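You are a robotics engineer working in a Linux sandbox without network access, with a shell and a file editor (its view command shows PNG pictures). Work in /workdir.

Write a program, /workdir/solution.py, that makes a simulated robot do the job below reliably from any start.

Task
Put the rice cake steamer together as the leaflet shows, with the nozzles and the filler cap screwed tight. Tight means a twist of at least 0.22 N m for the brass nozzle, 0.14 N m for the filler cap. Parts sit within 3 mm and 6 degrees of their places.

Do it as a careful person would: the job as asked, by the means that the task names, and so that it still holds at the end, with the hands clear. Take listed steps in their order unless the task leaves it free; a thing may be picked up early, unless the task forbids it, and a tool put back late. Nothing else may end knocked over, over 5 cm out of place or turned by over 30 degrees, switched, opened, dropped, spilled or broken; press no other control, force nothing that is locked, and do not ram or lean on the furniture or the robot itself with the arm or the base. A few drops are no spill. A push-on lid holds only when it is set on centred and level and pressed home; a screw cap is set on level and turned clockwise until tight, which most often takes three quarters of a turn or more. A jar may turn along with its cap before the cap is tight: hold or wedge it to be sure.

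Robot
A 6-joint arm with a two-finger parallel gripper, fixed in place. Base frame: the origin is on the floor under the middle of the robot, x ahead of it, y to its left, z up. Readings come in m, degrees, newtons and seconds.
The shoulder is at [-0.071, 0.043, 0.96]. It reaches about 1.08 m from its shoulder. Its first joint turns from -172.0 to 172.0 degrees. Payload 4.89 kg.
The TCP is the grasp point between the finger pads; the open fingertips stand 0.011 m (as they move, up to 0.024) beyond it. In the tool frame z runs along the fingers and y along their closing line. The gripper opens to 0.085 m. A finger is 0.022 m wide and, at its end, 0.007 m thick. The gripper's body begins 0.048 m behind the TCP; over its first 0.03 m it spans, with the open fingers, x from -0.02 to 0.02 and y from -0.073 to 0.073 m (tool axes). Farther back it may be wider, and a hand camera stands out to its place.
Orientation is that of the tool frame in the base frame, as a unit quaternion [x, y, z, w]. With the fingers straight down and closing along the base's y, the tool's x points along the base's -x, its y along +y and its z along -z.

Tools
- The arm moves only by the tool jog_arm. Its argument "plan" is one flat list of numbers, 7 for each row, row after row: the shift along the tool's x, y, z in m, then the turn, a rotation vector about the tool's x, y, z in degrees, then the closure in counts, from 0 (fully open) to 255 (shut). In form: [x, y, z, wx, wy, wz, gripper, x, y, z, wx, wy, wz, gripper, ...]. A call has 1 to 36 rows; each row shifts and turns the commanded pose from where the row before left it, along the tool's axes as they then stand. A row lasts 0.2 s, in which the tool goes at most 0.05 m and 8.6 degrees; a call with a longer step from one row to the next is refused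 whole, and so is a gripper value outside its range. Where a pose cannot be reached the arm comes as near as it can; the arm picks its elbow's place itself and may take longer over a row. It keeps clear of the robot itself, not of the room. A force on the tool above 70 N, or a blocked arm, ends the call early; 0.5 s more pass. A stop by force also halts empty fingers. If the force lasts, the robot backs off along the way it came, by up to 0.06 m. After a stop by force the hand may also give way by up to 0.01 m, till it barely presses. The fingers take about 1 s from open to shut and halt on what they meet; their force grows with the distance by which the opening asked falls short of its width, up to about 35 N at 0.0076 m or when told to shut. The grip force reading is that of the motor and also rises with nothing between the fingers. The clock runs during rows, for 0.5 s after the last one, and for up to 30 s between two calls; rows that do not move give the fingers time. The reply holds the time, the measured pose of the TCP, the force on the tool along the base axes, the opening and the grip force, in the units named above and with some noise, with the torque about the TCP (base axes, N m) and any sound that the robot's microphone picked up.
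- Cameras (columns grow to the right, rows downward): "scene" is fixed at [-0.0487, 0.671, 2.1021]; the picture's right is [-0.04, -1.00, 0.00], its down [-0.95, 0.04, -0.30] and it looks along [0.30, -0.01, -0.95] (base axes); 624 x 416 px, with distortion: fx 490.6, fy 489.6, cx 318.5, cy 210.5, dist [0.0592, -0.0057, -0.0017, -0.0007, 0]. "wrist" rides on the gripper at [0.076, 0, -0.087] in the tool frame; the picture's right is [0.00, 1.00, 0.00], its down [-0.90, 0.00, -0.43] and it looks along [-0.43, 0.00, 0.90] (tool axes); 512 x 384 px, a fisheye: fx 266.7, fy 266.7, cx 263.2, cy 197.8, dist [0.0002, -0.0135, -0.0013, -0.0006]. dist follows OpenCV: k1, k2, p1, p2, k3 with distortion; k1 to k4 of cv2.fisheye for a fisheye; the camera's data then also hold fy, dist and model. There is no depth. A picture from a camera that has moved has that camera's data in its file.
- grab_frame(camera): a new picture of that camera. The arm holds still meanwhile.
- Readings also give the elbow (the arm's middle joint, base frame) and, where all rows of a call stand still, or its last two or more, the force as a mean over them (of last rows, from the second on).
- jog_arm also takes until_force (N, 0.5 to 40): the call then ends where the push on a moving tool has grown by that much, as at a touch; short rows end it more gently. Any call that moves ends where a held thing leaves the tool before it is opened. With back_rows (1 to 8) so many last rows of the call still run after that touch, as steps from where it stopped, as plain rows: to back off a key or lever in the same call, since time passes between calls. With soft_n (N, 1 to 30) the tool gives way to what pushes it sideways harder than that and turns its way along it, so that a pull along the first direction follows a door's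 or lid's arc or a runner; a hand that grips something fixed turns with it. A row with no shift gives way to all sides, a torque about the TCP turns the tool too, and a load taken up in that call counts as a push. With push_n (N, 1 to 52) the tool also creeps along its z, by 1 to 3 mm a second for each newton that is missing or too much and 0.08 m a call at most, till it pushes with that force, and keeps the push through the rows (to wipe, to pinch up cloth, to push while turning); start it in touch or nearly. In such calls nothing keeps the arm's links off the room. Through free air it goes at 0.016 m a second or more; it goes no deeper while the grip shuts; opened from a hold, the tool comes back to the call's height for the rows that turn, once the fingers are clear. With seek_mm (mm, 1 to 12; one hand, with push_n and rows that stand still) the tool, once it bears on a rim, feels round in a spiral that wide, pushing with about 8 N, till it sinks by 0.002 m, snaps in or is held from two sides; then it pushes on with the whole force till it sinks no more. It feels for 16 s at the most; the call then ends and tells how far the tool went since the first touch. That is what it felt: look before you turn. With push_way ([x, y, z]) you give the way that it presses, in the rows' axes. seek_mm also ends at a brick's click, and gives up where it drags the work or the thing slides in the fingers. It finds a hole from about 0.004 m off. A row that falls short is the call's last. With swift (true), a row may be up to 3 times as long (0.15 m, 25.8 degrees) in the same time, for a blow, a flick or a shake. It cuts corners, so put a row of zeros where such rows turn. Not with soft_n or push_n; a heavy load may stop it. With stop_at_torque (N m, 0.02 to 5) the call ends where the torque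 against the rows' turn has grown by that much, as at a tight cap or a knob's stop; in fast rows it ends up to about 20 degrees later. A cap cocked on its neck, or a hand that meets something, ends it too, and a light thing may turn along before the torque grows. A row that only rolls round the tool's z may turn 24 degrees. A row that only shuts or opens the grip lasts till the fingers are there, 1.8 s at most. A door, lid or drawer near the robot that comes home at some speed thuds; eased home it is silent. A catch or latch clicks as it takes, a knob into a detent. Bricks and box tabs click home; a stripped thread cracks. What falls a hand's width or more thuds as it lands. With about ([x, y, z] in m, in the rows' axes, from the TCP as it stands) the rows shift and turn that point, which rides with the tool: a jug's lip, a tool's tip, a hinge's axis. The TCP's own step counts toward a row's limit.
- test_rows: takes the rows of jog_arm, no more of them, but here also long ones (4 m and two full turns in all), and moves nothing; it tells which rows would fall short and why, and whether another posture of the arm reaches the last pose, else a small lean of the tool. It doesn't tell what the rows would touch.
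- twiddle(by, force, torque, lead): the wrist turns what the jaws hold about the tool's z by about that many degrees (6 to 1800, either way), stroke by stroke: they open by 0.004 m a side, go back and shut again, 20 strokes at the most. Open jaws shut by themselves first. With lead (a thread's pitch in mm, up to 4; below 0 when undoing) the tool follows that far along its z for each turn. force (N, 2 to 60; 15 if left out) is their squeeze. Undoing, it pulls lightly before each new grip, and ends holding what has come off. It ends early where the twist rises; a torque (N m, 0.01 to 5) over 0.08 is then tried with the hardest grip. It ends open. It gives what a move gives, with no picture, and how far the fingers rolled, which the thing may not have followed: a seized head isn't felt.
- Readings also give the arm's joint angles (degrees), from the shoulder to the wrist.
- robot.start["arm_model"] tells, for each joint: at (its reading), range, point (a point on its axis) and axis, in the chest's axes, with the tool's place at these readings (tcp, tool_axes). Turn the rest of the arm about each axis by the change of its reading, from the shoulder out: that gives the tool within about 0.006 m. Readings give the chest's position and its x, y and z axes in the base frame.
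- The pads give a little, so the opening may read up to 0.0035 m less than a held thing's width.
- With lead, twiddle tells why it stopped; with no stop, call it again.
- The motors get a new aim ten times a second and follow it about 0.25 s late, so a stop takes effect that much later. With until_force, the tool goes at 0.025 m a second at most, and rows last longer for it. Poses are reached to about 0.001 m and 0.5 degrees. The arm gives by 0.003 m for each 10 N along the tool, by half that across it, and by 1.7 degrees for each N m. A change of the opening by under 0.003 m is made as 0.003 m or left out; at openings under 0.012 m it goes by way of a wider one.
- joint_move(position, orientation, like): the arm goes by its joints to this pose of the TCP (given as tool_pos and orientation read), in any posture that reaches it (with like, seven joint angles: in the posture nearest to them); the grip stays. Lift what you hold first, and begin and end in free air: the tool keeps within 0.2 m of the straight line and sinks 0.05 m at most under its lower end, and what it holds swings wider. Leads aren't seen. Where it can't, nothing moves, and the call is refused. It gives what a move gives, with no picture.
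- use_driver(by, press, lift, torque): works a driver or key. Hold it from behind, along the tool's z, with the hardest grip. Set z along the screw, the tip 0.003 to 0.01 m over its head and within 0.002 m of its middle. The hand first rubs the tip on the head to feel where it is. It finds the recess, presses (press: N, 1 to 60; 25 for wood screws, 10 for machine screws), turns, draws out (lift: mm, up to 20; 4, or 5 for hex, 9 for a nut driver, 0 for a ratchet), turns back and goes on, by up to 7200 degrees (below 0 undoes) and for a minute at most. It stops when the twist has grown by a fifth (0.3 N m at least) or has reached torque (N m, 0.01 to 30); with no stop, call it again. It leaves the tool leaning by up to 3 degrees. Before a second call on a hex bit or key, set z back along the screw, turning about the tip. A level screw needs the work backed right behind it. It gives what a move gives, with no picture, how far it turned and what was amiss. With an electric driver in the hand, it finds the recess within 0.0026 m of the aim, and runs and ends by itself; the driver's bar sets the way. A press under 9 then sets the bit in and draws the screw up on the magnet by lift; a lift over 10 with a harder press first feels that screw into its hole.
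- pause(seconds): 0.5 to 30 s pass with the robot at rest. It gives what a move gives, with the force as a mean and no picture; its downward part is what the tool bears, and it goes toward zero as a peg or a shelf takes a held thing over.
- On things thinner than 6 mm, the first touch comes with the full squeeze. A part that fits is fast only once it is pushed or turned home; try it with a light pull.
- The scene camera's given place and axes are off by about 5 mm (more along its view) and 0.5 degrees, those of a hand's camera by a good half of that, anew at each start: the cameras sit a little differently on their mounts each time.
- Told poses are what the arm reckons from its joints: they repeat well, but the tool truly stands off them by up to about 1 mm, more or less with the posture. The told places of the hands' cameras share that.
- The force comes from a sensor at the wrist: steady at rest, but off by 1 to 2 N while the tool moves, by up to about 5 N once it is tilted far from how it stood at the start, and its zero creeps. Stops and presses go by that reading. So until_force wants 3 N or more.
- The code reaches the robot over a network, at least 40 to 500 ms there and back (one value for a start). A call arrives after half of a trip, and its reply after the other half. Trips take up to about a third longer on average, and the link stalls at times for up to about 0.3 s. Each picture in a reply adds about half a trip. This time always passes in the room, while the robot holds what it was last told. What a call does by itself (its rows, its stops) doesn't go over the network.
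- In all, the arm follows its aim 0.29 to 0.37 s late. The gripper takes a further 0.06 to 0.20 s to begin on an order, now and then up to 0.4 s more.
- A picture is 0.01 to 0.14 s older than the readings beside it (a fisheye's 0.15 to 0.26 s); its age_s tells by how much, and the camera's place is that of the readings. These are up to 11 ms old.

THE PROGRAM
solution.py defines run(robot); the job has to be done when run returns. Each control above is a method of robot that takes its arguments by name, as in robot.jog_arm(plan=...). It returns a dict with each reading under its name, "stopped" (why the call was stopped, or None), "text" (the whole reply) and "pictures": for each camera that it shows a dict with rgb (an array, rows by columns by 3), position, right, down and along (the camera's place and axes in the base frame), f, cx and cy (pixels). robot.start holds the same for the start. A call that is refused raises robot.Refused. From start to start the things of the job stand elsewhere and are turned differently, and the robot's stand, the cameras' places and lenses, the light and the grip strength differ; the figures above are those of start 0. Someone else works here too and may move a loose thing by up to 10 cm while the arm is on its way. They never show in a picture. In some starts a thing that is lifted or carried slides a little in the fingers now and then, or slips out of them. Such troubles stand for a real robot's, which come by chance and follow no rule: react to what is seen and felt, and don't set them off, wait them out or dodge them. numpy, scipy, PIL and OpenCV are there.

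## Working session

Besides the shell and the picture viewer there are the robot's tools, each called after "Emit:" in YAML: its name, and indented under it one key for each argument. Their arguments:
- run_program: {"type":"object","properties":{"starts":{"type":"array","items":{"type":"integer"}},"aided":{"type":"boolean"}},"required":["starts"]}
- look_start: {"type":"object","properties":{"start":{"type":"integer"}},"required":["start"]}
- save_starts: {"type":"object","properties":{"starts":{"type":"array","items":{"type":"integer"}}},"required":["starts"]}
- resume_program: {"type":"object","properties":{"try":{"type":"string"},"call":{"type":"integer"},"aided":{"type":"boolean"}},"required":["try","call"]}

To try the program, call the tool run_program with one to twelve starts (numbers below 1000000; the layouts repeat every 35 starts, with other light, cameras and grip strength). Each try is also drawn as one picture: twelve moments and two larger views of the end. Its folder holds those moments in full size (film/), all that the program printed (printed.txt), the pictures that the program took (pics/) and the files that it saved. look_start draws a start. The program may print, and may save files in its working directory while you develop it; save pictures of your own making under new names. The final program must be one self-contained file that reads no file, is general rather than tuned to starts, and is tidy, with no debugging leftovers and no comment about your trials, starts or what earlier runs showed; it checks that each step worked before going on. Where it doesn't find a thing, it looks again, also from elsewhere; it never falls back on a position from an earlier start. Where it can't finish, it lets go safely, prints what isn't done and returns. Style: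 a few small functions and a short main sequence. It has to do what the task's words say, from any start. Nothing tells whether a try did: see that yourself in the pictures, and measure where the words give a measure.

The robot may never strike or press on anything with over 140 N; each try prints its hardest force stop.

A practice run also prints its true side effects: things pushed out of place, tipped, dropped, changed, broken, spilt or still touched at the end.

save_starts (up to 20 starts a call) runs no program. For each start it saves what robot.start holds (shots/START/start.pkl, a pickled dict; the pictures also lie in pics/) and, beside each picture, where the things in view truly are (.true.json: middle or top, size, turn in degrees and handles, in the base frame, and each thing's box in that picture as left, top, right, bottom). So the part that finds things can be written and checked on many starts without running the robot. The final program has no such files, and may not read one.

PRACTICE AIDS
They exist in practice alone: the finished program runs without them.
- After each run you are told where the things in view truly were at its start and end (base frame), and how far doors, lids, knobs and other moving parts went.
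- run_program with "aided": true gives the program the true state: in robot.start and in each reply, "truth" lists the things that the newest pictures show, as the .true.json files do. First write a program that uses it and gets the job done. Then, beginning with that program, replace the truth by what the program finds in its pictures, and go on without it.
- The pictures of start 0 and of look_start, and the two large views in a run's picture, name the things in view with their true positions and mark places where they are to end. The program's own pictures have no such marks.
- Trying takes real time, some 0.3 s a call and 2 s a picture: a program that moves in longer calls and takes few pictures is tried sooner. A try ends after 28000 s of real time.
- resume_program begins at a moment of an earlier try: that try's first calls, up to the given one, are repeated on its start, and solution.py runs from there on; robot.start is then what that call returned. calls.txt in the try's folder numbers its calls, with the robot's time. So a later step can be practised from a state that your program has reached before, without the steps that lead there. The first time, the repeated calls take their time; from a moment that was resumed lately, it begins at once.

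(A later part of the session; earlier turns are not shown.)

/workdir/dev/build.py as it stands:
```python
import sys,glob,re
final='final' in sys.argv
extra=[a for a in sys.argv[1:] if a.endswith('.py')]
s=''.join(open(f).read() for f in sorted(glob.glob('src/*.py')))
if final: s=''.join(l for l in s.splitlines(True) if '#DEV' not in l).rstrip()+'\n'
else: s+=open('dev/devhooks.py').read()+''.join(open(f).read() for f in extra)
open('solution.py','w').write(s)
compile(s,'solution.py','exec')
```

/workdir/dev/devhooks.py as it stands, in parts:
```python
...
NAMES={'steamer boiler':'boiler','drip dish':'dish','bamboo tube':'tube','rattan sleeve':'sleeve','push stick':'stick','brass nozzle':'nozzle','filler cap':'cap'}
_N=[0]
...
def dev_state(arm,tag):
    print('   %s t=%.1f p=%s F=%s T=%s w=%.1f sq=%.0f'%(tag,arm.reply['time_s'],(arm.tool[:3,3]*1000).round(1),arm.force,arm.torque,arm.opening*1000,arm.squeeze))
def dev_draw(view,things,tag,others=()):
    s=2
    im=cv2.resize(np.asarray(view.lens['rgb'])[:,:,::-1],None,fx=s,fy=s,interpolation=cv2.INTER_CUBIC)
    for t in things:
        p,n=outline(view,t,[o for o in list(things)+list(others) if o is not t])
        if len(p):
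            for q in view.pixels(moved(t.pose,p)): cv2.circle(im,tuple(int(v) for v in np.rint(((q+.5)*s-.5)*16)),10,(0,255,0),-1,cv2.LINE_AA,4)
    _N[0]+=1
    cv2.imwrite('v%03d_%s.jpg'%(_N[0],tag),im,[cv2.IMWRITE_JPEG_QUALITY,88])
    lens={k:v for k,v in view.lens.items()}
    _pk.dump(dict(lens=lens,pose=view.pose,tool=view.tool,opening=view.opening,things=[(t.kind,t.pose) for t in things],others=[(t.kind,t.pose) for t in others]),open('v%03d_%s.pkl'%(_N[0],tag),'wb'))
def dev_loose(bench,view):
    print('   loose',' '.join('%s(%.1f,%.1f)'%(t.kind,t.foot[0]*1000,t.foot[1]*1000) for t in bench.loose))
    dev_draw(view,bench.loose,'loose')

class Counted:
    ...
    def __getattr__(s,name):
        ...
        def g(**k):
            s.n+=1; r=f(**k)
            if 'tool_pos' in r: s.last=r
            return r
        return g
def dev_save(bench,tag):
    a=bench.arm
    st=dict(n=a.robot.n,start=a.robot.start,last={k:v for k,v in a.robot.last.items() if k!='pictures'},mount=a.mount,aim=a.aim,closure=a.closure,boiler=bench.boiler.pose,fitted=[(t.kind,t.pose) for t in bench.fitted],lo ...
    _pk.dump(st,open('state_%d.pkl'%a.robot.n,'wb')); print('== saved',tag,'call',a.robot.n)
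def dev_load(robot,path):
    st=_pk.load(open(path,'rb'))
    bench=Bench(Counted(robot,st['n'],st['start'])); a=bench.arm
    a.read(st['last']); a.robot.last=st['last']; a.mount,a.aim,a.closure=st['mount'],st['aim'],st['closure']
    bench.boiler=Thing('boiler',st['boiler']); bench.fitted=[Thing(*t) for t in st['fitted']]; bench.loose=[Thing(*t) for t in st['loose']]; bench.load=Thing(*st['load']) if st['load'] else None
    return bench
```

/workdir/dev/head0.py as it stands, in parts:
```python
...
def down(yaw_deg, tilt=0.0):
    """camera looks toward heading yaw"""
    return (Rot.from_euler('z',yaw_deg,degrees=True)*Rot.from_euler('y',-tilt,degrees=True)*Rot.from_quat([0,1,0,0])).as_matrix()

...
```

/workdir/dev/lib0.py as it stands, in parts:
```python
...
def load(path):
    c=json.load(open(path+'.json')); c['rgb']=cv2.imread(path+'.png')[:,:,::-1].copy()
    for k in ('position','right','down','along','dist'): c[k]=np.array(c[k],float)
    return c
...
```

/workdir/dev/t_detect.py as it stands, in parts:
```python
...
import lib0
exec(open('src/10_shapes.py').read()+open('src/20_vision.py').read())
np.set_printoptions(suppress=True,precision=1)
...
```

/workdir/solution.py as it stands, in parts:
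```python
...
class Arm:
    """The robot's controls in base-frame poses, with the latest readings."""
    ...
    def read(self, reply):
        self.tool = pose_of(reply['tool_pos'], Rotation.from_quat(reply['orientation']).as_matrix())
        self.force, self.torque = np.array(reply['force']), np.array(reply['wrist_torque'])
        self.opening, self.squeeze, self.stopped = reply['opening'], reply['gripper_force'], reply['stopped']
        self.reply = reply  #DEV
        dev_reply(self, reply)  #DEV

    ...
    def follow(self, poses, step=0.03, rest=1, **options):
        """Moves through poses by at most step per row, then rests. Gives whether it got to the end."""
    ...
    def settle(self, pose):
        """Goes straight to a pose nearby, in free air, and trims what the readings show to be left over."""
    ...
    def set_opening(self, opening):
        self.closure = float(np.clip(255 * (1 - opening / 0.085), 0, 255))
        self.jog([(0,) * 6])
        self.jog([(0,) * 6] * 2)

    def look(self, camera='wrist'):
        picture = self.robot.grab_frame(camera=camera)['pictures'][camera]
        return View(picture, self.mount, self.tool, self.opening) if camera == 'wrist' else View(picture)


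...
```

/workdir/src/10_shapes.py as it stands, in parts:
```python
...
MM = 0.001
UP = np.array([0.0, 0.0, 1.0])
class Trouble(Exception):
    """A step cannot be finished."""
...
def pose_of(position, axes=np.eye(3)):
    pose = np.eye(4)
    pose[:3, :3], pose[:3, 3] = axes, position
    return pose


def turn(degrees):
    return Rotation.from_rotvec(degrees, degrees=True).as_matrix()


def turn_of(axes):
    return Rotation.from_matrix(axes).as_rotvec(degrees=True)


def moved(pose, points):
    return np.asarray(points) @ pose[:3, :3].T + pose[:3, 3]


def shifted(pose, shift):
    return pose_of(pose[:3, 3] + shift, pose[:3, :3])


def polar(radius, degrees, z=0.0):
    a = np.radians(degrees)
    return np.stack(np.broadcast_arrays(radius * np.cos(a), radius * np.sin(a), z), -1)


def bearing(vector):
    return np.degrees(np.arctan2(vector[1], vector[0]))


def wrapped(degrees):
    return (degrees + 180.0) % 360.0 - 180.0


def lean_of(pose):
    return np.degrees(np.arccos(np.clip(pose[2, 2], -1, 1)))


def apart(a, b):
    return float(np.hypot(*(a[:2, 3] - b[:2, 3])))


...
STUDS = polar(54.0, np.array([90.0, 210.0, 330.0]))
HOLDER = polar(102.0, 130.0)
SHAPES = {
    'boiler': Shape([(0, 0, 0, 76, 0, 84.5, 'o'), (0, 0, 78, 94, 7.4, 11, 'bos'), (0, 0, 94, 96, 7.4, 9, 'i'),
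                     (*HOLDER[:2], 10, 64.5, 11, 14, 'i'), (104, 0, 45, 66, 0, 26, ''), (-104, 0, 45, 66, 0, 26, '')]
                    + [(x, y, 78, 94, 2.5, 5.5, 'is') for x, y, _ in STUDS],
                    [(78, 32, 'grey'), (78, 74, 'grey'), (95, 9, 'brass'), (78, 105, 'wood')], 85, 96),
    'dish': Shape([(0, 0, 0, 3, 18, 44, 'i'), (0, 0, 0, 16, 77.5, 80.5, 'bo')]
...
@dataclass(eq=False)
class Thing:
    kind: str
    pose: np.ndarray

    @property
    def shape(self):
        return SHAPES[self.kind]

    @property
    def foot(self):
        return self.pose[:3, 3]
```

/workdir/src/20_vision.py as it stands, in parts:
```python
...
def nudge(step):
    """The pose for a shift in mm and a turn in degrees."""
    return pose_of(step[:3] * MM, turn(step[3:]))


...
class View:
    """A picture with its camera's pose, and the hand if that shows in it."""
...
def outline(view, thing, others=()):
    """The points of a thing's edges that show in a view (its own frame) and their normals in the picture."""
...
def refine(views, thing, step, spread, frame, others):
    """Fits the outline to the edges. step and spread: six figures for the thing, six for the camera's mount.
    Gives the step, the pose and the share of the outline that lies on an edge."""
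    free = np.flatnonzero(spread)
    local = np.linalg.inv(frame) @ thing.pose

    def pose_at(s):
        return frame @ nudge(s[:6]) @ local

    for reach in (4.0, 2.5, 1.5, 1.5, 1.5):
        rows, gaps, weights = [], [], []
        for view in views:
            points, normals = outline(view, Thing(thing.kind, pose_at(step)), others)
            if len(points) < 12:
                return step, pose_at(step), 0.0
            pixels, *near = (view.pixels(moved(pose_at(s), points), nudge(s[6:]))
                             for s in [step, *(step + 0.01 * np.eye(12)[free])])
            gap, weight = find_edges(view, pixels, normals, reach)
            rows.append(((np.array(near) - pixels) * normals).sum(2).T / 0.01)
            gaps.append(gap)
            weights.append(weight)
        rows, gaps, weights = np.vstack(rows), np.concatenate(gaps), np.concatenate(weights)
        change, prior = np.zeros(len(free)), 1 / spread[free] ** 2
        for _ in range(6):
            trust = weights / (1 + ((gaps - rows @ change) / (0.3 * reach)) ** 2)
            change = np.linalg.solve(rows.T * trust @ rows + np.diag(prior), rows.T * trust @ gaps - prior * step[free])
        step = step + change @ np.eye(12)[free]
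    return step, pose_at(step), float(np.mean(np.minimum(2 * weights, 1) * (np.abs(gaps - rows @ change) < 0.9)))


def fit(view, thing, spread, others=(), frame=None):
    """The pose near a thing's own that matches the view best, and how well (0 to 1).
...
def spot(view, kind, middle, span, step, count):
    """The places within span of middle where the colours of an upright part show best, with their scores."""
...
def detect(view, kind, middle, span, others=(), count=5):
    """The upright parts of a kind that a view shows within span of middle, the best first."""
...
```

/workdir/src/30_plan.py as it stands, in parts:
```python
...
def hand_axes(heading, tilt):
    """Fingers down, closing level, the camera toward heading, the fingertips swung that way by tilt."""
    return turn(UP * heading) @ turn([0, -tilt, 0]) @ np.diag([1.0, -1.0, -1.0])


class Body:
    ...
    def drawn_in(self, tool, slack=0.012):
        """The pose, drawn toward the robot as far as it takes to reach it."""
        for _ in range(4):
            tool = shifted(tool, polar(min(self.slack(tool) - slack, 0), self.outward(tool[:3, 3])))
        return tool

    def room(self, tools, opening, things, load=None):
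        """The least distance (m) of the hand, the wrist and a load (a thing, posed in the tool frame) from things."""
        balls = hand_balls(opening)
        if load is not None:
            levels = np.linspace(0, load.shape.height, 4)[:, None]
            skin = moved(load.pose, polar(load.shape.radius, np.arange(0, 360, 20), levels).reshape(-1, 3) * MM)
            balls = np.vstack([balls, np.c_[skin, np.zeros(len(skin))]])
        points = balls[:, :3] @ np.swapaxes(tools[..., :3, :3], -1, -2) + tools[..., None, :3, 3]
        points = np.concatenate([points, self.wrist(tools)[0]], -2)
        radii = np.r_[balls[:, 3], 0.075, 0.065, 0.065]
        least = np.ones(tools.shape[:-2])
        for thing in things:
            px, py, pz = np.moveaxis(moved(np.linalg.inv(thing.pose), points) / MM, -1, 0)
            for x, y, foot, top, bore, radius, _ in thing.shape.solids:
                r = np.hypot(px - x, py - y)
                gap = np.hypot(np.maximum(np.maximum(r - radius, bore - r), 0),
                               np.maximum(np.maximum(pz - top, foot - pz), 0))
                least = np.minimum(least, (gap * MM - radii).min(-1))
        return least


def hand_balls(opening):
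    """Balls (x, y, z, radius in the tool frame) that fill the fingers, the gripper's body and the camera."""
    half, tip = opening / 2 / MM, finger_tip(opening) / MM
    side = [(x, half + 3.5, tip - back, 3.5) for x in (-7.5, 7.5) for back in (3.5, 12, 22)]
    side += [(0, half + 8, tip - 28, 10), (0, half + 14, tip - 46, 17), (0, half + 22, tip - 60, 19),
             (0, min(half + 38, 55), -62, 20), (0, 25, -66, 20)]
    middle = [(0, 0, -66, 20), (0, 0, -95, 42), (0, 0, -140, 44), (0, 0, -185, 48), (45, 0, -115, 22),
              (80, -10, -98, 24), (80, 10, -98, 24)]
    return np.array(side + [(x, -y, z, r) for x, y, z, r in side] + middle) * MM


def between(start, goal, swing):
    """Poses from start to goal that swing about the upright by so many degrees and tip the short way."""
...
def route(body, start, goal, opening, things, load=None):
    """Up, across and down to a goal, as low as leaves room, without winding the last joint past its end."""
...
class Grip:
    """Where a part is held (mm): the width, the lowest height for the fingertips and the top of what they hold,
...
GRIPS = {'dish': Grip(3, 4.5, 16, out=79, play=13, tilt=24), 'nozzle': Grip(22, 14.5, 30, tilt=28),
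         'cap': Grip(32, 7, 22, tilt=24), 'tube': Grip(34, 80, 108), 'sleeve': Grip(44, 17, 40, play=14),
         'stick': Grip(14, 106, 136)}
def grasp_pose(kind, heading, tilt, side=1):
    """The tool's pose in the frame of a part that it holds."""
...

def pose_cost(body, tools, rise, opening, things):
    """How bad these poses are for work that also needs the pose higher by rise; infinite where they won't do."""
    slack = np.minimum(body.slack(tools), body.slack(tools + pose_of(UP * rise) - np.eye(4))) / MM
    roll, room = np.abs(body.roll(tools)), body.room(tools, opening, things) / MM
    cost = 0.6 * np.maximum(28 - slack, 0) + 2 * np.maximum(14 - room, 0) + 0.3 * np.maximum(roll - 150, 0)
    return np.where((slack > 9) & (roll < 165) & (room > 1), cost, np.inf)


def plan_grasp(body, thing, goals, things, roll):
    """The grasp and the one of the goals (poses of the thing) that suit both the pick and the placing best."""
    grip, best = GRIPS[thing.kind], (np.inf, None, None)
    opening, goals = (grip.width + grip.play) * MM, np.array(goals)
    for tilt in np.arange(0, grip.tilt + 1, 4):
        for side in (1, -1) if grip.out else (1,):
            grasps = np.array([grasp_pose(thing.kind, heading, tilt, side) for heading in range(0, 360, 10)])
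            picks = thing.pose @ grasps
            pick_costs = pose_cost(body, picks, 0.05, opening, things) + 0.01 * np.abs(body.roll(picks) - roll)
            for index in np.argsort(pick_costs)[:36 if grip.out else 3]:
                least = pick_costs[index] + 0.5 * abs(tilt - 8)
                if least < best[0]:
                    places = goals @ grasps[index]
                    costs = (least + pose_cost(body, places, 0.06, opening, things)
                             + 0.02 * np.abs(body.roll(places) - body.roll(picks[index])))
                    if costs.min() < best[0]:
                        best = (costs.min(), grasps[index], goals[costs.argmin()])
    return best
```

```bash
cd /workdir; python3 - <<'EOF'
import json,numpy as np
for s in range(20):
    T=json.load(open(f'shots/{s}/pics/000_scene.true.json'))['things']
    if s==0: print([ (t['name'],{k:v for k,v in t.items() if k not in('name','box')}) for t in T if 'tray' in t['name'] or 'leaf' in t['name'] or 'boiler' in t['name']]); print(json.load(open(f'shots/{s}/pics/000_scene.true.json')).keys())
    b=[t for t in T if 'boiler' in t['name']][0]
    c=np.array(b['centre'][:2])-[0.06,0]
    print(s,len(T),'r %.3f az %.0f'%(np.hypot(*c),np.degrees(np.arctan2(c[1],c[0]))),{k:v for k,v in b.items() if 'turn' in k or 'yaw' in k})
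EOF
```

```text
[('steamer boiler', {'centre': [0.463, 0.773, 0.788], 'size': [0.241, 0.181, 0.096], 'yaw': -26.0, 'tilt': 0, 'foot_top_z': [0.74, 0.836]})]
dict_keys(['time_s', 'things'])
0 13 r 0.872 az 62 {'yaw': -26.0}
1 13 r 0.893 az 63 {'yaw': 42.0}
2 13 r 0.768 az 49 {'yaw': 36.0}
3 14 r 0.792 az 64 {'yaw': -89.0}
4 13 r 0.779 az 55 {'yaw': -117.0}
5 13 r 0.848 az 52 {'yaw': -35.0}
6 13 r 0.814 az 57 {'yaw': 75.0}
7 13 r 0.867 az 47 {'yaw': -151.0}
8 14 r 0.726 az 58 {'yaw': -37.0}
9 13 r 0.808 az 61 {'yaw': 75.0}
10 13 r 0.836 az 56 {'yaw': -39.0}
11 13 r 0.796 az 53 {'yaw': -125.0}
12 13 r 0.834 az 54 {'yaw': 27.0}
13 13 r 0.809 az 57 {'yaw': -120.0}
14 14 r 0.760 az 61 {'yaw': 114.0}
15 13 r 0.778 az 62 {'yaw': -163.0}
16 13 r 0.906 az 56 {'yaw': 123.0}
17 14 r 0.884 az 61 {'yaw': -39.0}
18 14 r 0.708 az 56 {'yaw': 39.0}
19 14 r 0.773 az 58 {'yaw': 65.0}
```

```bash
cd /workdir; python3 - <<'EOF'
import json,numpy as np,collections
for s in range(20):
    T=json.load(open(f'shots/{s}/pics/000_scene.true.json'))['things']
    c=collections.Counter(t['name'] for t in T)
    ex=[(t['name'],t['centre'],t['size'],t.get('yaw')) for t in T if t['name'] not in ('steamer boiler','drip dish','bamboo tube','rattan sleeve','push stick','brass nozzle','filler cap')]
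    if ex or len(T)!=13: print(s,ex,dict(c))
EOF
```

```text
3 [('bamboo tube tray', [0.587, 0.488, 0.752], [0.24, 0.28, 0.024], -45.0)] {'steamer boiler': 1, 'drip dish': 1, 'bamboo tube': 3, 'rattan sleeve': 3, 'push stick': 1, 'brass nozzle': 3, 'filler cap': 1, 'bamboo tube tray': 1}
8 [('bamboo tube tray', [0.622, 0.382, 0.752], [0.24, 0.28, 0.024], -45.0)] {'steamer boiler': 1, 'drip dish': 1, 'bamboo tube': 3, 'rattan sleeve': 3, 'push stick': 1, 'brass nozzle': 3, 'filler cap': 1, 'bamboo tube tray': 1}
14 [('bamboo tube tray', [0.622, 0.453, 0.752], [0.24, 0.28, 0.024], -45.0)] {'steamer boiler': 1, 'drip dish': 1, 'bamboo tube': 3, 'rattan sleeve': 3, 'push stick': 1, 'brass nozzle': 3, 'filler cap': 1, 'bamboo tube tray': 1}
17 [('drip dish tray', [0.242, 0.909, 0.747], [0.24, 0.28, 0.014], -41.0)] {'steamer boiler': 1, 'drip dish': 1, 'bamboo tube': 3, 'rattan sleeve': 3, 'push stick': 1, 'brass nozzle': 3, 'filler cap': 1, 'drip dish tray': 1}
18 [('drip dish tray', [0.264, 0.764, 0.747], [0.24, 0.28, 0.014], -43.0)] {'steamer boiler': 1, 'drip dish': 1, 'bamboo tube': 3, 'rattan sleeve': 3, 'push stick': 1, 'brass nozzle': 3, 'filler cap': 1, 'drip dish tray': 1}
19 [('drip dish tray', [0.216, 0.863, 0.747], [0.24, 0.28, 0.014], -18.0)] {'steamer boiler': 1, 'drip dish': 1, 'bamboo tube': 3, 'rattan sleeve': 3, 'push stick': 1, 'brass nozzle': 3, 'filler cap': 1, 'drip dish tray': 1}
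```

```bash
cd /workdir; python3 - <<'EOF'
import re
def sub(path,a,b,n=1):
    s=open(path).read(); assert s.count(a)>=1,(path,a); open(path,'w').write(s.replace(a,b) if n==0 else s.replace(a,b,n))
sub('src/10_shapes.py','''class Thing:
    kind: str
    pose: np.ndarray
''','''class Thing:
    """A part at a pose, with the solids of the parts that are fitted to it."""
    kind: str
    pose: np.ndarray
    fitted: tuple = ()

    def at(self, pose):
        return Thing(self.kind, pose, self.fitted)

    @property
    def solids(self):
        return [*self.shape.solids, *self.fitted]
''')
sub('src/20_vision.py','thing.shape.solids','thing.solids',0)
sub('src/30_plan.py','thing.shape.solids','thing.solids',0)
sub('src/20_vision.py','Thing(thing.kind, pose_at(step))','thing.at(pose_at(step))')
s=open('src/30_plan.py').read()
s=s[:s.index('def pose_cost')]+'''def pose_cost(body, tools, rise, opening, things):
    """How bad these poses are for work that also needs the pose higher by rise; infinite where they won't do."""
    slack = np.minimum(body.slack(tools), body.slack(tools + pose_of(UP * rise) - np.eye(4))) / MM
    roll, room = np.abs(body.roll(tools)), body.room(tools, opening, things) / MM
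    cost = 0.6 * np.maximum(28 - slack, 0) + 2 * np.maximum(14 - room, 0) + 0.3 * np.maximum(roll - 150, 0)
    return np.where((slack > 9) & (roll < 165) & (room > 1), cost, np.inf)


def plan_grasp(body, thing, goals, rise, things, roll):
    """The cost, the grasp and the goal that suit both the pick and the placing best.
    Each of the goals is a list of poses that the thing is to pass through, coming down by rise to the first."""
    grip, best = GRIPS[thing.kind], (np.inf, None, None)
    opening, goals = (grip.width + grip.play) * MM, np.array(goals)
    for tilt in sorted(np.arange(-grip.tilt, grip.tilt + 1, 4), key=abs):
        for side in (1, -1) if grip.out else (1,):
            grasps = np.array([grasp_pose(thing.kind, heading, tilt, side) for heading in range(0, 360, 10)])
            picks = thing.pose @ grasps
            pick_costs = pose_cost(body, picks, 0.05, opening, things) + 0.01 * np.abs(body.roll(picks) - roll)
            for index in np.argsort(pick_costs)[:36 if grip.out else 1]:
                least = pick_costs[index] + 0.4 * abs(tilt) + 0.1 * tilt
                if least < best[0]:
                    places = goals @ grasps[index]
                    costs = (least + pose_cost(body, places, rise, opening, things).max(1)
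                             + 0.02 * np.abs(body.roll(places[:, 0]) - body.roll(picks[index])))
                    if costs.min() < best[0]:
                        best = (costs.min(), grasps[index], goals[costs.argmin(), 0])
    return best


def plan_stroke(body, part, things):
    """The tool's poses, in the frame of a part, for a long clockwise stroke with the hand as upright as may be."""
    grip, best = GRIPS[part.kind], []
    for tilt in sorted(np.arange(-grip.tilt, grip.tilt + 1, 4), key=abs):
        grasps = np.array([grasp_pose(part.kind, heading, tilt) for heading in np.arange(0, -720, -STROKE_STEP)])
        fine = pose_cost(body, part.pose @ grasps, 0.03, (grip.width + grip.play) * MM, things) < 12
        stroke = max(np.split(grasps, np.flatnonzero(~fine)), key=len)[1:]
        best = max(best, stroke, key=len)
        if len(best) * STROKE_STEP > 130:
            break
    return best


STROKE_STEP = 4
'''
open('src/30_plan.py','w').write(s)
EOF
cat > src/50_job.py <<'EOF'


# ---------------------------------------------------------------- the bench

@dataclass
class Seat:
    """Where parts of a kind go (mm, in the boiler's frame), the height over that where they begin to slide on,
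    the height where a thread takes them, and the twist (N m) that they are tightened with."""
    places: np.ndarray
    entry: float
    thread: float = 0.0
    twist: float = 0.0


SEATS = {'dish': Seat(np.array([UP * 78]), 18), 'nozzle': Seat(STUDS + UP * 81, 13, 5, 0.28),
         'cap': Seat(np.array([UP * 79]), 17, 5, 0.2), 'tube': Seat(STUDS + UP * 93, 20),
         'sleeve': Seat(STUDS + UP * 133, 70), 'stick': Seat(np.array([HOLDER + UP * 10]), 54.5)}
GOOD_FIT = 0.78
TRAY = 4 * MM


class Bench:
    """The arm, and where things were last seen: the boiler with what is on it, the loose parts, the part in hand."""

    def __init__(self, robot):
        self.arm = Arm(robot)
        self.body = self.arm.body
        self.boiler, self.loose, self.load = None, [], None
        self.open_seats = {kind: list(seat.places) for kind, seat in SEATS.items()}

    def things(self, *but):
        return [t for t in [self.boiler, *self.loose] if t is not None and t not in but]

    def travel(self, goal):
        arm = self.arm
        if not arm.follow(route(self.body, arm.aim, goal, arm.opening, self.things(), self.load), rest=2):
            raise Trouble(f'the arm was stopped on its way ({arm.stopped})')

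    def look_at(self, point, distance, roll, tilt):
        """A picture of a point from about that distance, with the last joint at about roll."""
        axes = hand_axes(self.body.outward(point) + 180 - roll, tilt)
        self.travel(self.body.drawn_in(pose_of(point - axes @ (0.076 - 0.3 * distance, 0, 0.95 * distance - 0.087),
                                               axes), 0.025))
        return self.arm.look()

    def note_loose(self, view):
        """Takes in the loose parts that a view shows; a part at a new place replaces one that is not seen."""
        middle = np.r_[view.pose[:2, 3] + 0.3 * view.pose[:2, 2] * (view.pose[2, 3] - self.table), self.table + TRAY]
        for kind, seats in self.open_seats.items():
            seen = []
            for pose, quality, _ in detect(view, kind, middle, 0.28, [self.boiler], len(seats) + 2) if seats else []:
                if (quality > GOOD_FIT and apart(pose, self.boiler.pose) > 0.12
                        and all(apart(pose, t.pose) > 1.7 * t.shape.radius * MM for t in seen)):
                    seen.append(Thing(kind, pose))
            unseen = [t for t in self.loose if t.kind == kind
                      and all(apart(t.pose, s.pose) > 1.7 * t.shape.radius * MM for s in seen)]
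            unseen.sort(key=lambda t: len(outline(view, t)[0]))
            self.loose = [t for t in self.loose if t.kind != kind] + (seen + unseen)[:len(seats)]
        dev_loose(self, view)  #DEV

    @property
    def table(self):
        return self.boiler.foot[2]

    @property
    def held(self):
        return self.load.at(self.arm.tool @ self.load.pose)


def find_boiler(bench):
    """Finds the boiler in the scene picture, else by looking round with the hand's camera."""
    arm = bench.arm
    ahead = np.r_[arm.tool[:2, 3], 0.74]
    place, score = spot(View(arm.robot.start['pictures']['scene']), 'boiler', ahead, 0.9, 3 * MM, 1)[0]
    print('scene', place, score)  #DEV
    around = [np.r_[bench.body.base[:2], 0.74] + polar(0.75, bench.body.outward(ahead) + swing)
              for swing in (-25, 5, -55, 35, -85)]
    for point in [place] * (score > 0.05) + around:
        view = bench.look_at(point, 0.36, 0, -5)
        for pose, quality, _ in detect(view, 'boiler', point, 0.3, count=2)[:1]:
            print('boiler', pose[:3, 3], quality)  #DEV
            if quality > 0.65:
                bench.boiler = Thing('boiler', pose)
                return
    raise Trouble('the boiler was not found')


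def calibrate(bench):
    """Finds how the hand's camera sits, from pictures of the boiler with the hand turned five ways."""
    arm, boiler = bench.arm, bench.boiler
    top = boiler.foot + UP * 0.08
    views = [bench.look_at(top, *way) for way in ((0.2, 0, -20), (0.22, -75, 0), (0.2, -150, 22),
                                                  (0.22, 75, 0), (0.2, 150, 22))]
    frame, step = pose_of(boiler.foot), np.zeros(12)
    for _ in range(3):
        step, pose, quality = refine(views, boiler, step, np.array([5, 5, 3, 0, 0, 5, 3, 3, 3, .5, .5, .5]), frame, ())
    print('calibration', step.round(2), pose[:3, 3].round(4), quality)  #DEV
    if quality < GOOD_FIT:
        return False
    arm.mount, boiler.pose = nudge(step[6:]), pose
    return True


def survey(bench):
    """Looks at the table on both sides of the boiler until all parts are seen."""
    outward = bench.body.outward(bench.boiler.foot)
    for roll, tilt in ((140, 15), (0, -10), (-100, 5)):
        for side in (-1, 1):
            bench.note_loose(bench.look_at(bench.boiler.foot + polar(0.29, outward + side * 95), 0.32, roll, tilt))
        if len(bench.loose) == sum(map(len, bench.open_seats.values())):
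            return
EOF
cat > src/60_steps.py <<'EOF'


# ---------------------------------------------------------------- the steps

def goals_at(bench, kind, place):
    """The ways in which a part may go on its seat: turned as it fits, and with a first turn if it is screwed."""
    first_turn = (0, -20, -40) if SEATS[kind].twist else (0,)
    return [[bench.boiler.pose @ pose_of(place * MM, turn(UP * (yaw + more))) for more in first_turn]
            for yaw in range(0, 360, 120 if kind == 'dish' else 10)]


def fetch(bench, kind, place):
    """Picks up a loose part of a kind. Gives the pose that it is to take, in the boiler's frame."""
    arm, grip = bench.arm, GRIPS[kind]
    rise = UP * (SHAPES[kind].height - grip.low + 22) * MM
    for _ in range(6):
        plans = [(*plan_grasp(bench.body, part, goals_at(bench, kind, place), (SEATS[kind].entry + 15) * MM,
                              bench.things(part), bench.body.roll(arm.tool)), part)
                 for part in bench.loose if part.kind == kind]
        cost, grasp, goal, part = min(plans, key=lambda plan: plan[0], default=(np.inf,) * 4)
        if cost == np.inf:
            survey(bench)
            continue
        dev_plan(bench, cost, grasp, goal, part)  #DEV
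        arm.set_opening((grip.width + grip.play) * MM)
        bench.travel(shifted(part.pose @ grasp, rise))
        view = arm.look()
        pose, quality = fit(view, part, (2, 2, 0.3, 0, 0, 2 * (kind == 'dish')), bench.things(part))
        dev_fit(bench, view, 'pick', part, pose, quality)  #DEV
        if quality < 0.7:
            bench.loose.remove(part)
            survey(bench)
            continue
        part.pose = pose
        arm.settle(shifted(pose @ grasp, rise))
        if arm.follow([pose @ grasp], 0.005, until_force=5):
            arm.set_opening(0)
            dev_state(arm, 'shut')  #DEV
            if abs(arm.opening / MM - grip.width) < 2.6:
                bench.loose.remove(part)
                bench.load = Thing(kind, np.linalg.inv(arm.tool) @ pose)
                arm.follow([shifted(arm.aim, UP * 0.028)], 0.008)
                return np.linalg.inv(bench.boiler.pose) @ goal
            arm.set_opening((grip.width + grip.play) * MM)
        arm.follow([shifted(arm.aim, rise)], 0.01)
    raise Trouble(f'no {kind} could be picked up')


def measure_load(bench, view):
    """Finds how the part sits in the fingers."""
    arm = bench.arm
    spread = (2, 0.7, 2, 2, 3, 2) if bench.load.kind == 'dish' else (2, 0.5, 2, 0.5, 3, 0)
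    pose, quality = fit(view, bench.held, spread, (), arm.tool @ pose_of((0, 0, 0.012)))
    dev_fit(bench, view, 'held', bench.held, pose, quality)  #DEV
    bench.load.pose = np.linalg.inv(arm.tool) @ pose
    return quality


def measure_boiler(bench, view):
    pose, quality = fit(view, bench.boiler, (1.5, 1.5, 0.3, 0, 0, 0.7), [bench.held] if bench.load else [])
    dev_fit(bench, view, 'boiler', bench.boiler, pose, quality)  #DEV
    if quality > 0.6:
        bench.boiler.pose = pose
    return quality


def set_on(bench, goal):
    """Brings the part in hand over its seat and lets it down until it bears there."""
    arm, kind = bench.arm, bench.load.kind
    seat = SEATS[kind]

    def tool_at(height):
        return shifted(bench.boiler.pose @ goal @ np.linalg.inv(bench.load.pose), UP * height * MM)

    measure_load(bench, arm.look())
    back = polar(-(bench.load.shape.radius + 10) * MM, bearing(tool_at(0)[:3, 0]))
    bench.travel(bench.body.drawn_in(shifted(tool_at(seat.entry + 28), back)))
    view = arm.look()
    measure_load(bench, view)
    measure_boiler(bench, view)
    for _ in range(3):
        arm.follow([tool_at(seat.entry + 12)])
        arm.settle(tool_at(seat.entry + 6))
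        measure_load(bench, arm.look())
        arm.settle(tool_at(seat.entry + 4))
        dev_err(arm, tool_at(seat.entry + 4))  #DEV
        heights = [seat.entry + 4]
        while heights[-1] > seat.thread - 8:
            near = heights[-1] > seat.entry - 5 or heights[-1] < seat.thread + 6
            heights.append(heights[-1] - (1.3 if near else 4))
        arm.follow([tool_at(height) for height in heights], until_force=4)
        short = (arm.tool[2, 3] - tool_at(seat.thread)[2, 3]) / MM
        dev_state(arm, 'down, short by %.1f' % short)  #DEV
        if short < 3 or kind in ('cap', 'stick') and short < 8:
            return
        arm.follow([tool_at(seat.entry + 6)], 0.005)
    raise Trouble(f'the {kind} does not go on its seat')


def let_go(bench):
    """Opens the fingers and lifts them off the part."""
    arm, part = bench.arm, bench.held
    grip = GRIPS[part.kind]
    arm.set_opening((grip.width + grip.play) * MM)
    bench.load = None
    return part


def twist_on(arm, axis):
    """The torque about an upright axis, against a clockwise turn."""
    return (arm.torque + np.cross(arm.tool[:3, 3] - axis, arm.force))[2]


def turn_clockwise(arm, axis, degrees, step, **options):
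    """Swings the hand about an upright axis and follows the thread down. Gives whether it got to the end."""
    start, poses = arm.aim, []
    for angle in np.arange(step, degrees + step / 2, step):
        swing = turn(-UP * angle)
        poses.append(pose_of(axis + swing @ (start[:3, 3] - axis) - UP * PITCH * angle / 360, swing @ start[:3, :3]))
    return arm.follow(poses, rest=2, **options)


PITCH = 1.7 * MM


def screw(bench, goal):
    """Screws the part in hand down, stroke by stroke, until it takes its twist."""
    arm, kind = bench.arm, bench.load.kind
    seat, grip = SEATS[kind], GRIPS[kind]
    part = Thing(kind, pose_of(moved(bench.boiler.pose, goal[:3, 3])))
    turn_clockwise(arm, part.foot, 40, 4, stop_at_torque=0.12)
    dev_state(arm, 'first turn')  #DEV
    height = bench.held.foot[2] - part.foot[2]
    let_go(bench)
    stroke = plan_stroke(bench.body, part, bench.things())
    print('   stroke', len(stroke) * STROKE_STEP, 'tilt', 180 - lean_of(stroke[0]), 'height', height)  #DEV
    arm.follow([shifted(arm.aim, UP * 0.028)], 0.01)
    bench.travel(shifted(part.pose @ stroke[0], UP * (height + 0.028)))
    degrees = (len(stroke) - 1) * STROKE_STEP
    for _ in range(1800 // degrees + 1):
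        lift = UP * max(height, 0)
        arm.settle(shifted(part.pose @ stroke[0], lift))
        arm.set_opening(0)
        free = turn_clockwise(arm, part.foot, degrees - 16, STROKE_STEP, stop_at_torque=0.08)
        dev_state(arm, 'stroke %.3f' % twist_on(arm, part.foot))  #DEV
        most = twist_on(arm, part.foot)
        for _ in range(8 if not free or most > 0.1 else 0):
            if most < seat.twist:
                turn_clockwise(arm, part.foot, 2, 2)
                most = max(most, twist_on(arm, part.foot))
                dev_state(arm, 'nudge %.3f' % twist_on(arm, part.foot))  #DEV
        arm.set_opening((grip.width + grip.play) * MM)
        dev_state(arm, 'open %.3f' % twist_on(arm, part.foot))  #DEV
        if most >= seat.twist:
            return
        height -= PITCH * degrees / 360
        now = np.abs(wrapped(np.array([bearing(pose[:3, 1]) for pose in stroke]) - bearing(arm.aim[:3, 1]))).argmin()
        arm.follow([shifted(part.pose @ pose, UP * max(height, 0)) for pose in stroke[now::-2]])
    raise Trouble(f'the {kind} does not get tight')


def check(bench, kind, goal):
    """Lifts the open hand off a part and sees that it sits in its place; it then counts as part of the boiler."""
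    arm = bench.arm
    part = Thing(kind, bench.boiler.pose @ goal)
    clear = SHAPES[kind].height - GRIPS[kind].low + 14 + 30 * (kind == 'sleeve')
    arm.follow([bench.body.drawn_in(pose, 0.003) for pose in between(arm.aim, shifted(arm.aim, UP * clear * MM), 0)],
               0.01, rest=2)
    view = arm.look()
    pose, quality = fit(view, part, (1.5, 1.5, 3, 0.5, 0.5, 0), [bench.boiler])
    dev_fit(bench, view, 'check', part, pose, quality)  #DEV
    x0, y0, z0 = goal[:3, 3] / MM
    bench.boiler.fitted += tuple((x + x0, y + y0, foot + z0, top + z0, *rest)
                                 for x, y, foot, top, *rest in part.solids)


def fit_part(bench, kind):
    """Takes a part of a kind and fits it to the farthest seat that is open."""
    seats = bench.open_seats[kind]
    seats.sort(key=lambda place: np.linalg.norm(moved(bench.boiler.pose, place * MM) - bench.body.base))
    goal = fetch(bench, kind, seats[-1])
    set_on(bench, goal)
    if SEATS[kind].twist:
        dev_save(bench, 'set')  #DEV
        screw(bench, goal)
    else:
        let_go(bench)
    check(bench, kind, goal)
    seats.pop()
    dev_save(bench, kind + ' done')  #DEV


def assemble(bench):
    for kind, seats in bench.open_seats.items():
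        while seats:
            fit_part(bench, kind)


def run(robot):
    robot = Counted(robot)  #DEV
    bench = Bench(robot)
    try:
        find_boiler(bench)
        calibrate(bench)
        survey(bench)
        dev_save(bench, 'surveyed')  #DEV
        assemble(bench)
    except Trouble as trouble:
        print('Not done:', trouble)
    bench.arm.follow([bench.body.drawn_in(shifted(bench.arm.aim, UP * 0.08))])
EOF
python3 - <<'EOF'
s=open('/workdir/dev/devhooks.py').read()
s=s.replace("things=[(t.kind,t.pose) for t in things],others=[(t.kind,t.pose) for t in others]","things=[(t.kind,t.pose,t.fitted) for t in things],others=[(t.kind,t.pose,t.fitted) for t in others],truth=_TR[0]")
s=s.replace("_N=[0]","_N=[0]; _TR=[None]; import time as _tm; _T0=_tm.time()")
s=s.replace("            if 'tool_pos' in r: s.last=r\n","            if 'tool_pos' in r: s.last=r\n            if name=='grab_frame': _TR[0]=r.get('truth')\n")
s=s.replace("fitted=[(t.kind,t.pose) for t in bench.fitted]","fitted=bench.boiler.fitted,seats=bench.open_seats")
s=s.replace("bench.boiler=Thing('boiler',st['boiler']); bench.fitted=[Thing(*t) for t in st['fitted']];","bench.boiler=Thing('boiler',st['boiler'],st['fitted']); bench.open_seats=st['seats'];")
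s=s.replace("print('== saved',tag,'call',a.robot.n)","print('== saved',tag,'call',a.robot.n,'t=%.0f real=%.0f cpu=%.0f'%(a.reply['time_s'],_tm.time()-_T0,_tm.process_time()))")
s+='''
def dev_plan(bench,cost,grasp,goal,part):
    b=bench.body; a,c=part.pose@grasp,goal@grasp
    print('plan %s (%.0f,%.0f) cost %.1f tilt %.0f pick slack %.0f roll %.0f place slack %.0f roll %.0f'%(part.kind,*part.foot[:2]*1000,cost,np.degrees(np.arcsin(grasp[2,0])),b.slack(a)*1000,b.roll(a),b.slack(c)*1000,b.roll(c)))
def dev_truth(kind,pose):
    T=[t for t in _TR[0] or [] if NAMES.get(t['name'])==kind]
    if not T or kind=='boiler': return ''
    c=moved(pose,UP*SHAPES[kind].height/2000)
    t=min(T,key=lambda t:np.linalg.norm(c-t['centre']))
    return 'err %s tilt %s'%(((c-t['centre'])*1000).round(1),t.get('tilt'))
def dev_fit(bench,view,tag,thing,pose,q):
    print('   %s %s q %.2f moved %s turn %s lean %.1f %s [v%d]'%(tag,thing.kind,q,((pose-thing.pose)[:3,3]*1000).round(1),turn_of(pose[:3,:3]@thing.pose[:3,:3].T).round(1),lean_of(pose),dev_truth(thing.kind,pose),_N[0]+1))
    dev_draw(view,[thing.at(pose)],tag+'_'+thing.kind,[] if tag=='held' else [t for t in bench.things(thing)+([bench.held] if bench.load else [])])
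def dev_err(arm,pose):
    print('   off',((arm.tool-pose)[:3,3]*1000).round(1),turn_of(arm.tool[:3,:3]@pose[:3,:3].T).round(1))
'''
open('/workdir/dev/devhooks.py','w').write(s)
EOF
cat > dev/t_plan.py <<'EOF'
import sys,json,pickle,time
sys.argv=sys.argv[:1]+sys.argv[1:]
exec(open('solution.py').read())
class R: pass
for s in map(int,sys.argv[1:]):
    r=R(); r.start=pickle.load(open(f'shots/{s}/start.pkl','rb'))
    bench=Bench(r)
    for t in json.load(open(f'shots/{s}/pics/000_scene.true.json'))['things']:
        k=NAMES.get(t['name'])
        if not k: continue
        p=pose_of([*t['centre'][:2],t['foot_top_z'][0]],turn(UP*t['yaw']*(k in('boiler','dish'))))
        if k=='boiler': bench.boiler=Thing(k,p@pose_of((0,-0.002,0)))
        else: bench.loose.append(Thing(k,p))
    print('start',s,end=': ')
    t0=time.time()
    for kind,seats in bench.open_seats.items():
        while seats:
            seats.sort(key=lambda place: np.linalg.norm(moved(bench.boiler.pose, place * MM) - bench.body.base))
            place=seats.pop()
            plans=[(*plan_grasp(bench.body,part,goals_at(bench,kind,place),(SEATS[kind].entry+15)*MM,bench.things(part),0),part) for part in bench.loose if part.kind==kind]
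            cost,grasp,goal,part=min(plans,key=lambda p:p[0])
            bench.loose.remove(part)
            print(kind[:3],'%.0f'%cost,'t%.0f'%np.degrees(np.arcsin(grasp[2,0])) if cost<np.inf else '!!!!',end=' ')
            if SEATS[kind].twist:
                st=plan_stroke(bench.body,Thing(kind,pose_of(moved(bench.boiler.pose,place*MM))),bench.things())
                print('[%d t%.0f]'%(len(st)*4,np.degrees(np.arcsin(st[0][2,0])) if len(st) else 99),end=' ')
            x0,y0,z0=place
            bench.boiler.fitted+=tuple((x+x0,y+y0,f+z0,t+z0,*rest) for x,y,f,t,*rest in part.solids)
            print('|',end=' ')
    print('%.0fs'%(time.time()-t0))
EOF
python3 dev/build.py; python3 dev/t_plan.py $(seq 0 19)
```

```text
start 0: dis 18 t-12 | noz 12 t-28 [92 t-20] | noz 17 t-20 [52 t-16] | noz 18 t0 [48 t-16] | cap 23 t0 [0 t99] | tub 5 t-16 | tub 0 t0 | tub 0 t0 | sle 13 t-16 | sle 10 t0 | sle 10 t0 | sti 16 t-24 | 3s
start 1: dis 20 t-20 | noz 13 t-28 [72 t-28] | noz 15 t-28 [60 t-24] | noz 18 t0 [28 t8] | cap 26 t4 [0 t99] | tub 5 t-16 | tub 4 t-12 | tub 0 t0 | sle 13 t-20 | sle 13 t-16 | sle 10 t0 | sti 1 t-4 | 3s
start 2: dis 16 t0 | noz 12 t-28 [88 t-16] | noz 14 t-28 [88 t-16] | noz 17 t-24 [88 t16] | cap 23 t-4 [0 t99] | tub 0 t0 | tub 0 t0 | tub 0 t0 | sle 10 t0 | sle 10 t0 | sle 10 t0 | sti 0 t0 | 3s
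start 3: dis 16 t0 | noz 13 t-28 [92 t-20] | noz 12 t-28 [92 t-20] | noz 18 t0 [92 t20] | cap 23 t-4 [0 t99] | tub 0 t0 | tub 0 t0 | tub 0 t0 | sle 10 t0 | sle 10 t0 | sle 10 t0 | sti 5 t-4 | 3s
start 4: dis 16 t0 | noz 13 t-28 [92 t-20] | noz 12 t-28 [92 t-20] | noz 17 t0 [92 t20] | cap 22 t0 [0 t99] | tub 0 t0 | tub 0 t0 | tub 0 t0 | sle 10 t0 | sle 10 t0 | sle 10 t0 | sti 3 t-4 | 3s
start 5: dis 16 t0 | noz 12 t-28 [92 t-20] | noz 16 t-16 [68 t-16] | noz 18 t0 [64 t-16] | cap 26 t8 [0 t99] | tub 4 t-12 | tub 0 t0 | tub 0 t0 | sle 12 t-12 | sle 10 t0 | sle 10 t0 | sti 12 t-20 | 3s
start 6: dis 16 t0 | noz 12 t-28 [92 t-20] | noz 15 t-24 [88 t20] | noz 15 t-24 [92 t20] | cap 23 t0 [0 t99] | tub 1 t-4 | tub 0 t0 | tub 0 t0 | sle 12 t-4 | sle 10 t0 | sle 10 t0 | sti 0 t0 | 4s
start 7: dis 15 t0 | noz 12 t-28 [92 t-20] | noz 17 t-20 [56 t-16] | noz 18 t0 [48 t-16] | cap 24 t-12 [0 t99] | tub 5 t-16 | tub 0 t0 | tub 0 t0 | sle 12 t-16 | sle 11 t-4 | sle 10 t0 | sti 19 t-40 | 4s
start 8: dis 15 t0 | noz 12 t-28 [92 t-20] | noz 15 t-28 [92 t20] | noz 13 t-28 [92 t20] | cap 24 t0 [0 t99] | tub 0 t0 | tub 0 t0 | tub 0 t0 | sle 10 t0 | sle 10 t0 | sle 10 t0 | sti 1 t0 | 4s
start 9: dis 16 t0 | noz 12 t-28 [92 t-20] | noz 14 t-28 [92 t20] | noz 14 t-24 [92 t20] | cap 23 t0 [0 t99] | tub 1 t-4 | tub 0 t0 | tub 0 t0 | sle 11 t-4 | sle 10 t0 | sle 10 t0 | sti 0 t0 | 3s
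start 10: dis 19 t-16 | noz 12 t-28 [92 t-20] | noz 17 t-20 [76 t16] | noz 16 t-20 [84 t16] | cap 26 t8 [0 t99] | tub 3 t-8 | tub 0 t0 | tub 0 t0 | sle 12 t-12 | sle 10 t0 | sle 10 t0 | sti 14 t-20 | 3s
start 11: dis 16 t0 | noz 13 t-28 [92 t-20] | noz 13 t-28 [92 t-20] | noz 17 t0 [92 t20] | cap 22 t0 [0 t99] | tub 0 t0 | tub 0 t0 | tub 0 t0 | sle 10 t0 | sle 10 t0 | sle 10 t0 | sti 2 t0 | 3s
start 12: dis 17 t0 | noz 12 t-28 [92 t-20] | noz 13 t-28 [88 t-20] | noz 18 t0 [92 t20] | cap 43 t4 [0 t99] | tub 1 t-4 | tub 0 t0 | tub 0 t0 | sle 11 t-4 | sle 11 t-4 | sle 10 t0 | sti 5 t-16 | 3s
start 13: dis 16 t0 | noz 13 t-28 [88 t-16] | noz 13 t-28 [88 t-16] | noz 17 t0 [88 t16] | cap 24 t0 [0 t99] | tub 0 t0 | tub 0 t0 | tub 0 t0 | sle 11 t-4 | sle 10 t0 | sle 10 t0 | sti 3 t-4 | 3s
start 14: dis 16 t0 | noz 12 t-28 [92 t-20] | noz 13 t-28 [92 t-20] | noz 17 t24 [92 t20] | cap 23 t0 [0 t99] | tub 0 t0 | tub 0 t0 | tub 0 t0 | sle 10 t0 | sle 10 t0 | sle 10 t0 | sti 0 t0 | 3s
start 15: dis 15 t0 | noz 12 t-28 [92 t-20] | noz 14 t-28 [92 t20] | noz 14 t-28 [92 t20] | cap 23 t0 [0 t99] | tub 0 t0 | tub 0 t0 | tub 0 t0 | sle 10 t0 | sle 10 t0 | sle 10 t0 | sti 0 t0 | 3s
start 16: dis 17 t0 | noz 13 t-28 [72 t-28] | noz 18 t-24 [48 t-28] | noz 18 t-4 [28 t-20] | cap 31 t8 [0 t99] | tub 6 t-20 | tub 4 t-12 | tub 0 t0 | sle 14 t-24 | sle 12 t-16 | sle 11 t-4 | sti 5 t-16 | 3s
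start 17: dis 16 t0 | noz 12 t-28 [92 t-20] | noz 18 t0 [48 t-20] | noz 18 t-8 [44 t-16] | cap 24 t0 [0 t99] | tub 5 t-16 | tub 1 t-4 | tub 0 t0 | sle 13 t-20 | sle 11 t-4 | sle 10 t0 | sti 25 t-32 | 3s
start 18: dis 16 t0 | noz 12 t-28 [92 t-20] | noz 14 t-28 [92 t-20] | noz 18 t28 [92 t20] | cap 22 t4 [0 t99] | tub 0 t0 | tub 0 t0 | tub 0 t0 | sle 10 t0 | sle 10 t0 | sle 10 t0 | sti 0 t0 | 4s
start 19: dis 16 t0 | noz 12 t-28 [92 t-20] | noz 14 t-28 [92 t20] | noz 15 t-28 [92 t20] | cap 24 t0 [0 t99] | tub 0 t0 | tub 0 t0 | tub 0 t0 | sle 10 t0 | sle 10 t0 | sle 10 t0 | sti 0 t0 | 3s
```

```bash
cd /workdir; cat > dev/ed.py <<'EOF'
def sub(path,a,b,n=1):
    s=open(path).read(); assert s.count(a)>=1,(path,a); open(path,'w').write(s.replace(a,b) if n==0 else s.replace(a,b,n))
def cut(path,a,b,new):
    s=open(path).read(); i=s.index(a); j=s.index(b,i) if b else len(s); open(path,'w').write(s[:i]+new+s[j:])
EOF
python3 - <<'EOF'
import sys; sys.path.insert(0,'dev'); from ed import *
p='src/30_plan.py'
sub(p,'''    side += [(0, half + 8, tip - 28, 10), (0, half + 14, tip - 46, 17), (0, half + 22, tip - 60, 19),
             (0, min(half + 38, 55), -62, 20), (0, 25, -66, 20)]
    middle = [(0, 0, -66, 20), (0, 0, -95, 42), (0, 0, -140, 44), (0, 0, -185, 48), (45, 0, -115, 22),
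              (80, -10, -98, 24), (80, 10, -98, 24)]
''','''    side += [(0, half + 7, tip - 28, 10), (0, half + 14, tip - 48, 17), (0, half + 22, tip - 60, 20),
             (0, min(half + 38, 55), -62, 22), (0, 25, -66, 22)]
    middle = [(0, 0, -66, 21), (0, 0, -95, 44), (0, 0, -140, 48), (0, 0, -185, 52), (45, 0, -115, 28),
              (80, -10, -98, 30), (80, 10, -98, 30)]
''')
sub(p,"2 * np.maximum(14 - room, 0) + 0.3","np.interp(room, (1, 6, 14), (14, 2, 0)) + 0.3")
sub(p,"(grip.width + grip.play) * MM, things) < 12","(grip.width + EASE) * MM, things) < 13")
sub(p,"STROKE_STEP = 4\n","STROKE_STEP = 4\nEASE = 9\n")
sub(p,"'cap': Grip(32, 7, 22, tilt=24)","'cap': Grip(32, 7, 22, play=13, tilt=24)")
p='src/60_steps.py'
sub(p,'''        arm.set_opening((grip.width + grip.play) * MM)
        dev_state(arm, 'open''','''        arm.set_opening((grip.width + EASE) * MM)
        dev_state(arm, 'open''')
sub(p,'''    arm.set_opening((grip.width + grip.play) * MM)
    bench.load = None''','''    arm.set_opening((grip.width + EASE) * MM)
    bench.load = None''')
EOF
python3 dev/build.py; python3 dev/t_plan.py 0 1 2 5 7 10 12 16 17
```

```text
start 0: dis 6 t-12 | noz 6 t-12 [140 t-16] | noz 5 t-4 [328 t0] | noz 4 t0 [328 t0] | cap 6 t0 [328 t0] | tub 5 t-16 | tub 0 t0 | tub 0 t0 | sle 7 t-16 | sle 2 t0 | sle 1 t0 | sti 11 t-24 | 2s
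start 1: dis 9 t-16 | noz 6 t-12 [132 t-16] | noz 7 t-12 [144 t-12] | noz 5 t-4 [328 t0] | cap 8 t-4 [328 t0] | tub 5 t-16 | tub 4 t-12 | tub 0 t0 | sle 8 t-16 | sle 7 t-16 | sle 1 t0 | sti 1 t-4 | 2s
start 2: dis 3 t0 | noz 3 t-4 [332 t0] | noz 5 t0 [324 t0] | noz 4 t0 [332 t0] | cap 5 t0 [328 t0] | tub 0 t0 | tub 0 t0 | tub 0 t0 | sle 1 t0 | sle 1 t0 | sle 1 t0 | sti 0 t0 | 2s
start 5: dis 2 t0 | noz 5 t-8 [160 t-8] | noz 5 t-4 [328 t0] | noz 4 t0 [328 t0] | cap 9 t8 [332 t0] | tub 4 t-12 | tub 0 t0 | tub 0 t0 | sle 5 t-12 | sle 1 t0 | sle 1 t0 | sti 8 t-20 | 2s
start 7: dis 2 t0 | noz 6 t-12 [144 t-16] | noz 5 t-4 [324 t0] | noz 4 t0 [328 t0] | cap 7 t-12 [328 t0] | tub 5 t-16 | tub 0 t0 | tub 0 t0 | sle 6 t-16 | sle 3 t-4 | sle 1 t0 | sti 13 t-32 | 2s
start 10: dis 8 t-16 | noz 4 t-4 [188 t-4] | noz 4 t0 [328 t0] | noz 6 t-8 [328 t0] | cap 9 t8 [328 t0] | tub 2 t-8 | tub 0 t0 | tub 0 t0 | sle 4 t-8 | sle 1 t0 | sle 1 t0 | sti 9 t-20 | 2s
start 12: dis 4 t0 | noz 4 t-4 [328 t0] | noz 5 t-4 [332 t0] | noz 4 t0 [332 t0] | cap 16 t4 [332 t0] | tub 1 t-4 | tub 0 t0 | tub 0 t0 | sle 3 t-4 | sle 3 t-4 | sle 1 t0 | sti 5 t-16 | 2s
start 16: dis 3 t0 | noz 8 t-16 [124 t-28] | noz 8 t-16 [148 t-12] | noz 4 t-4 [332 t0] | cap 9 t-12 [140 t-4] | tub 6 t-20 | tub 4 t-12 | tub 0 t0 | sle 8 t-24 | sle 6 t-16 | sle 3 t-4 | sti 5 t-16 | 2s
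start 17: dis 3 t0 | noz 6 t-16 [132 t-20] | noz 4 t0 [328 t0] | noz 5 t0 [328 t0] | cap 6 t0 [332 t0] | tub 5 t-16 | tub 1 t-4 | tub 0 t0 | sle 7 t-20 | sle 3 t-4 | sle 1 t0 | sti 14 t-32 | 2s
```

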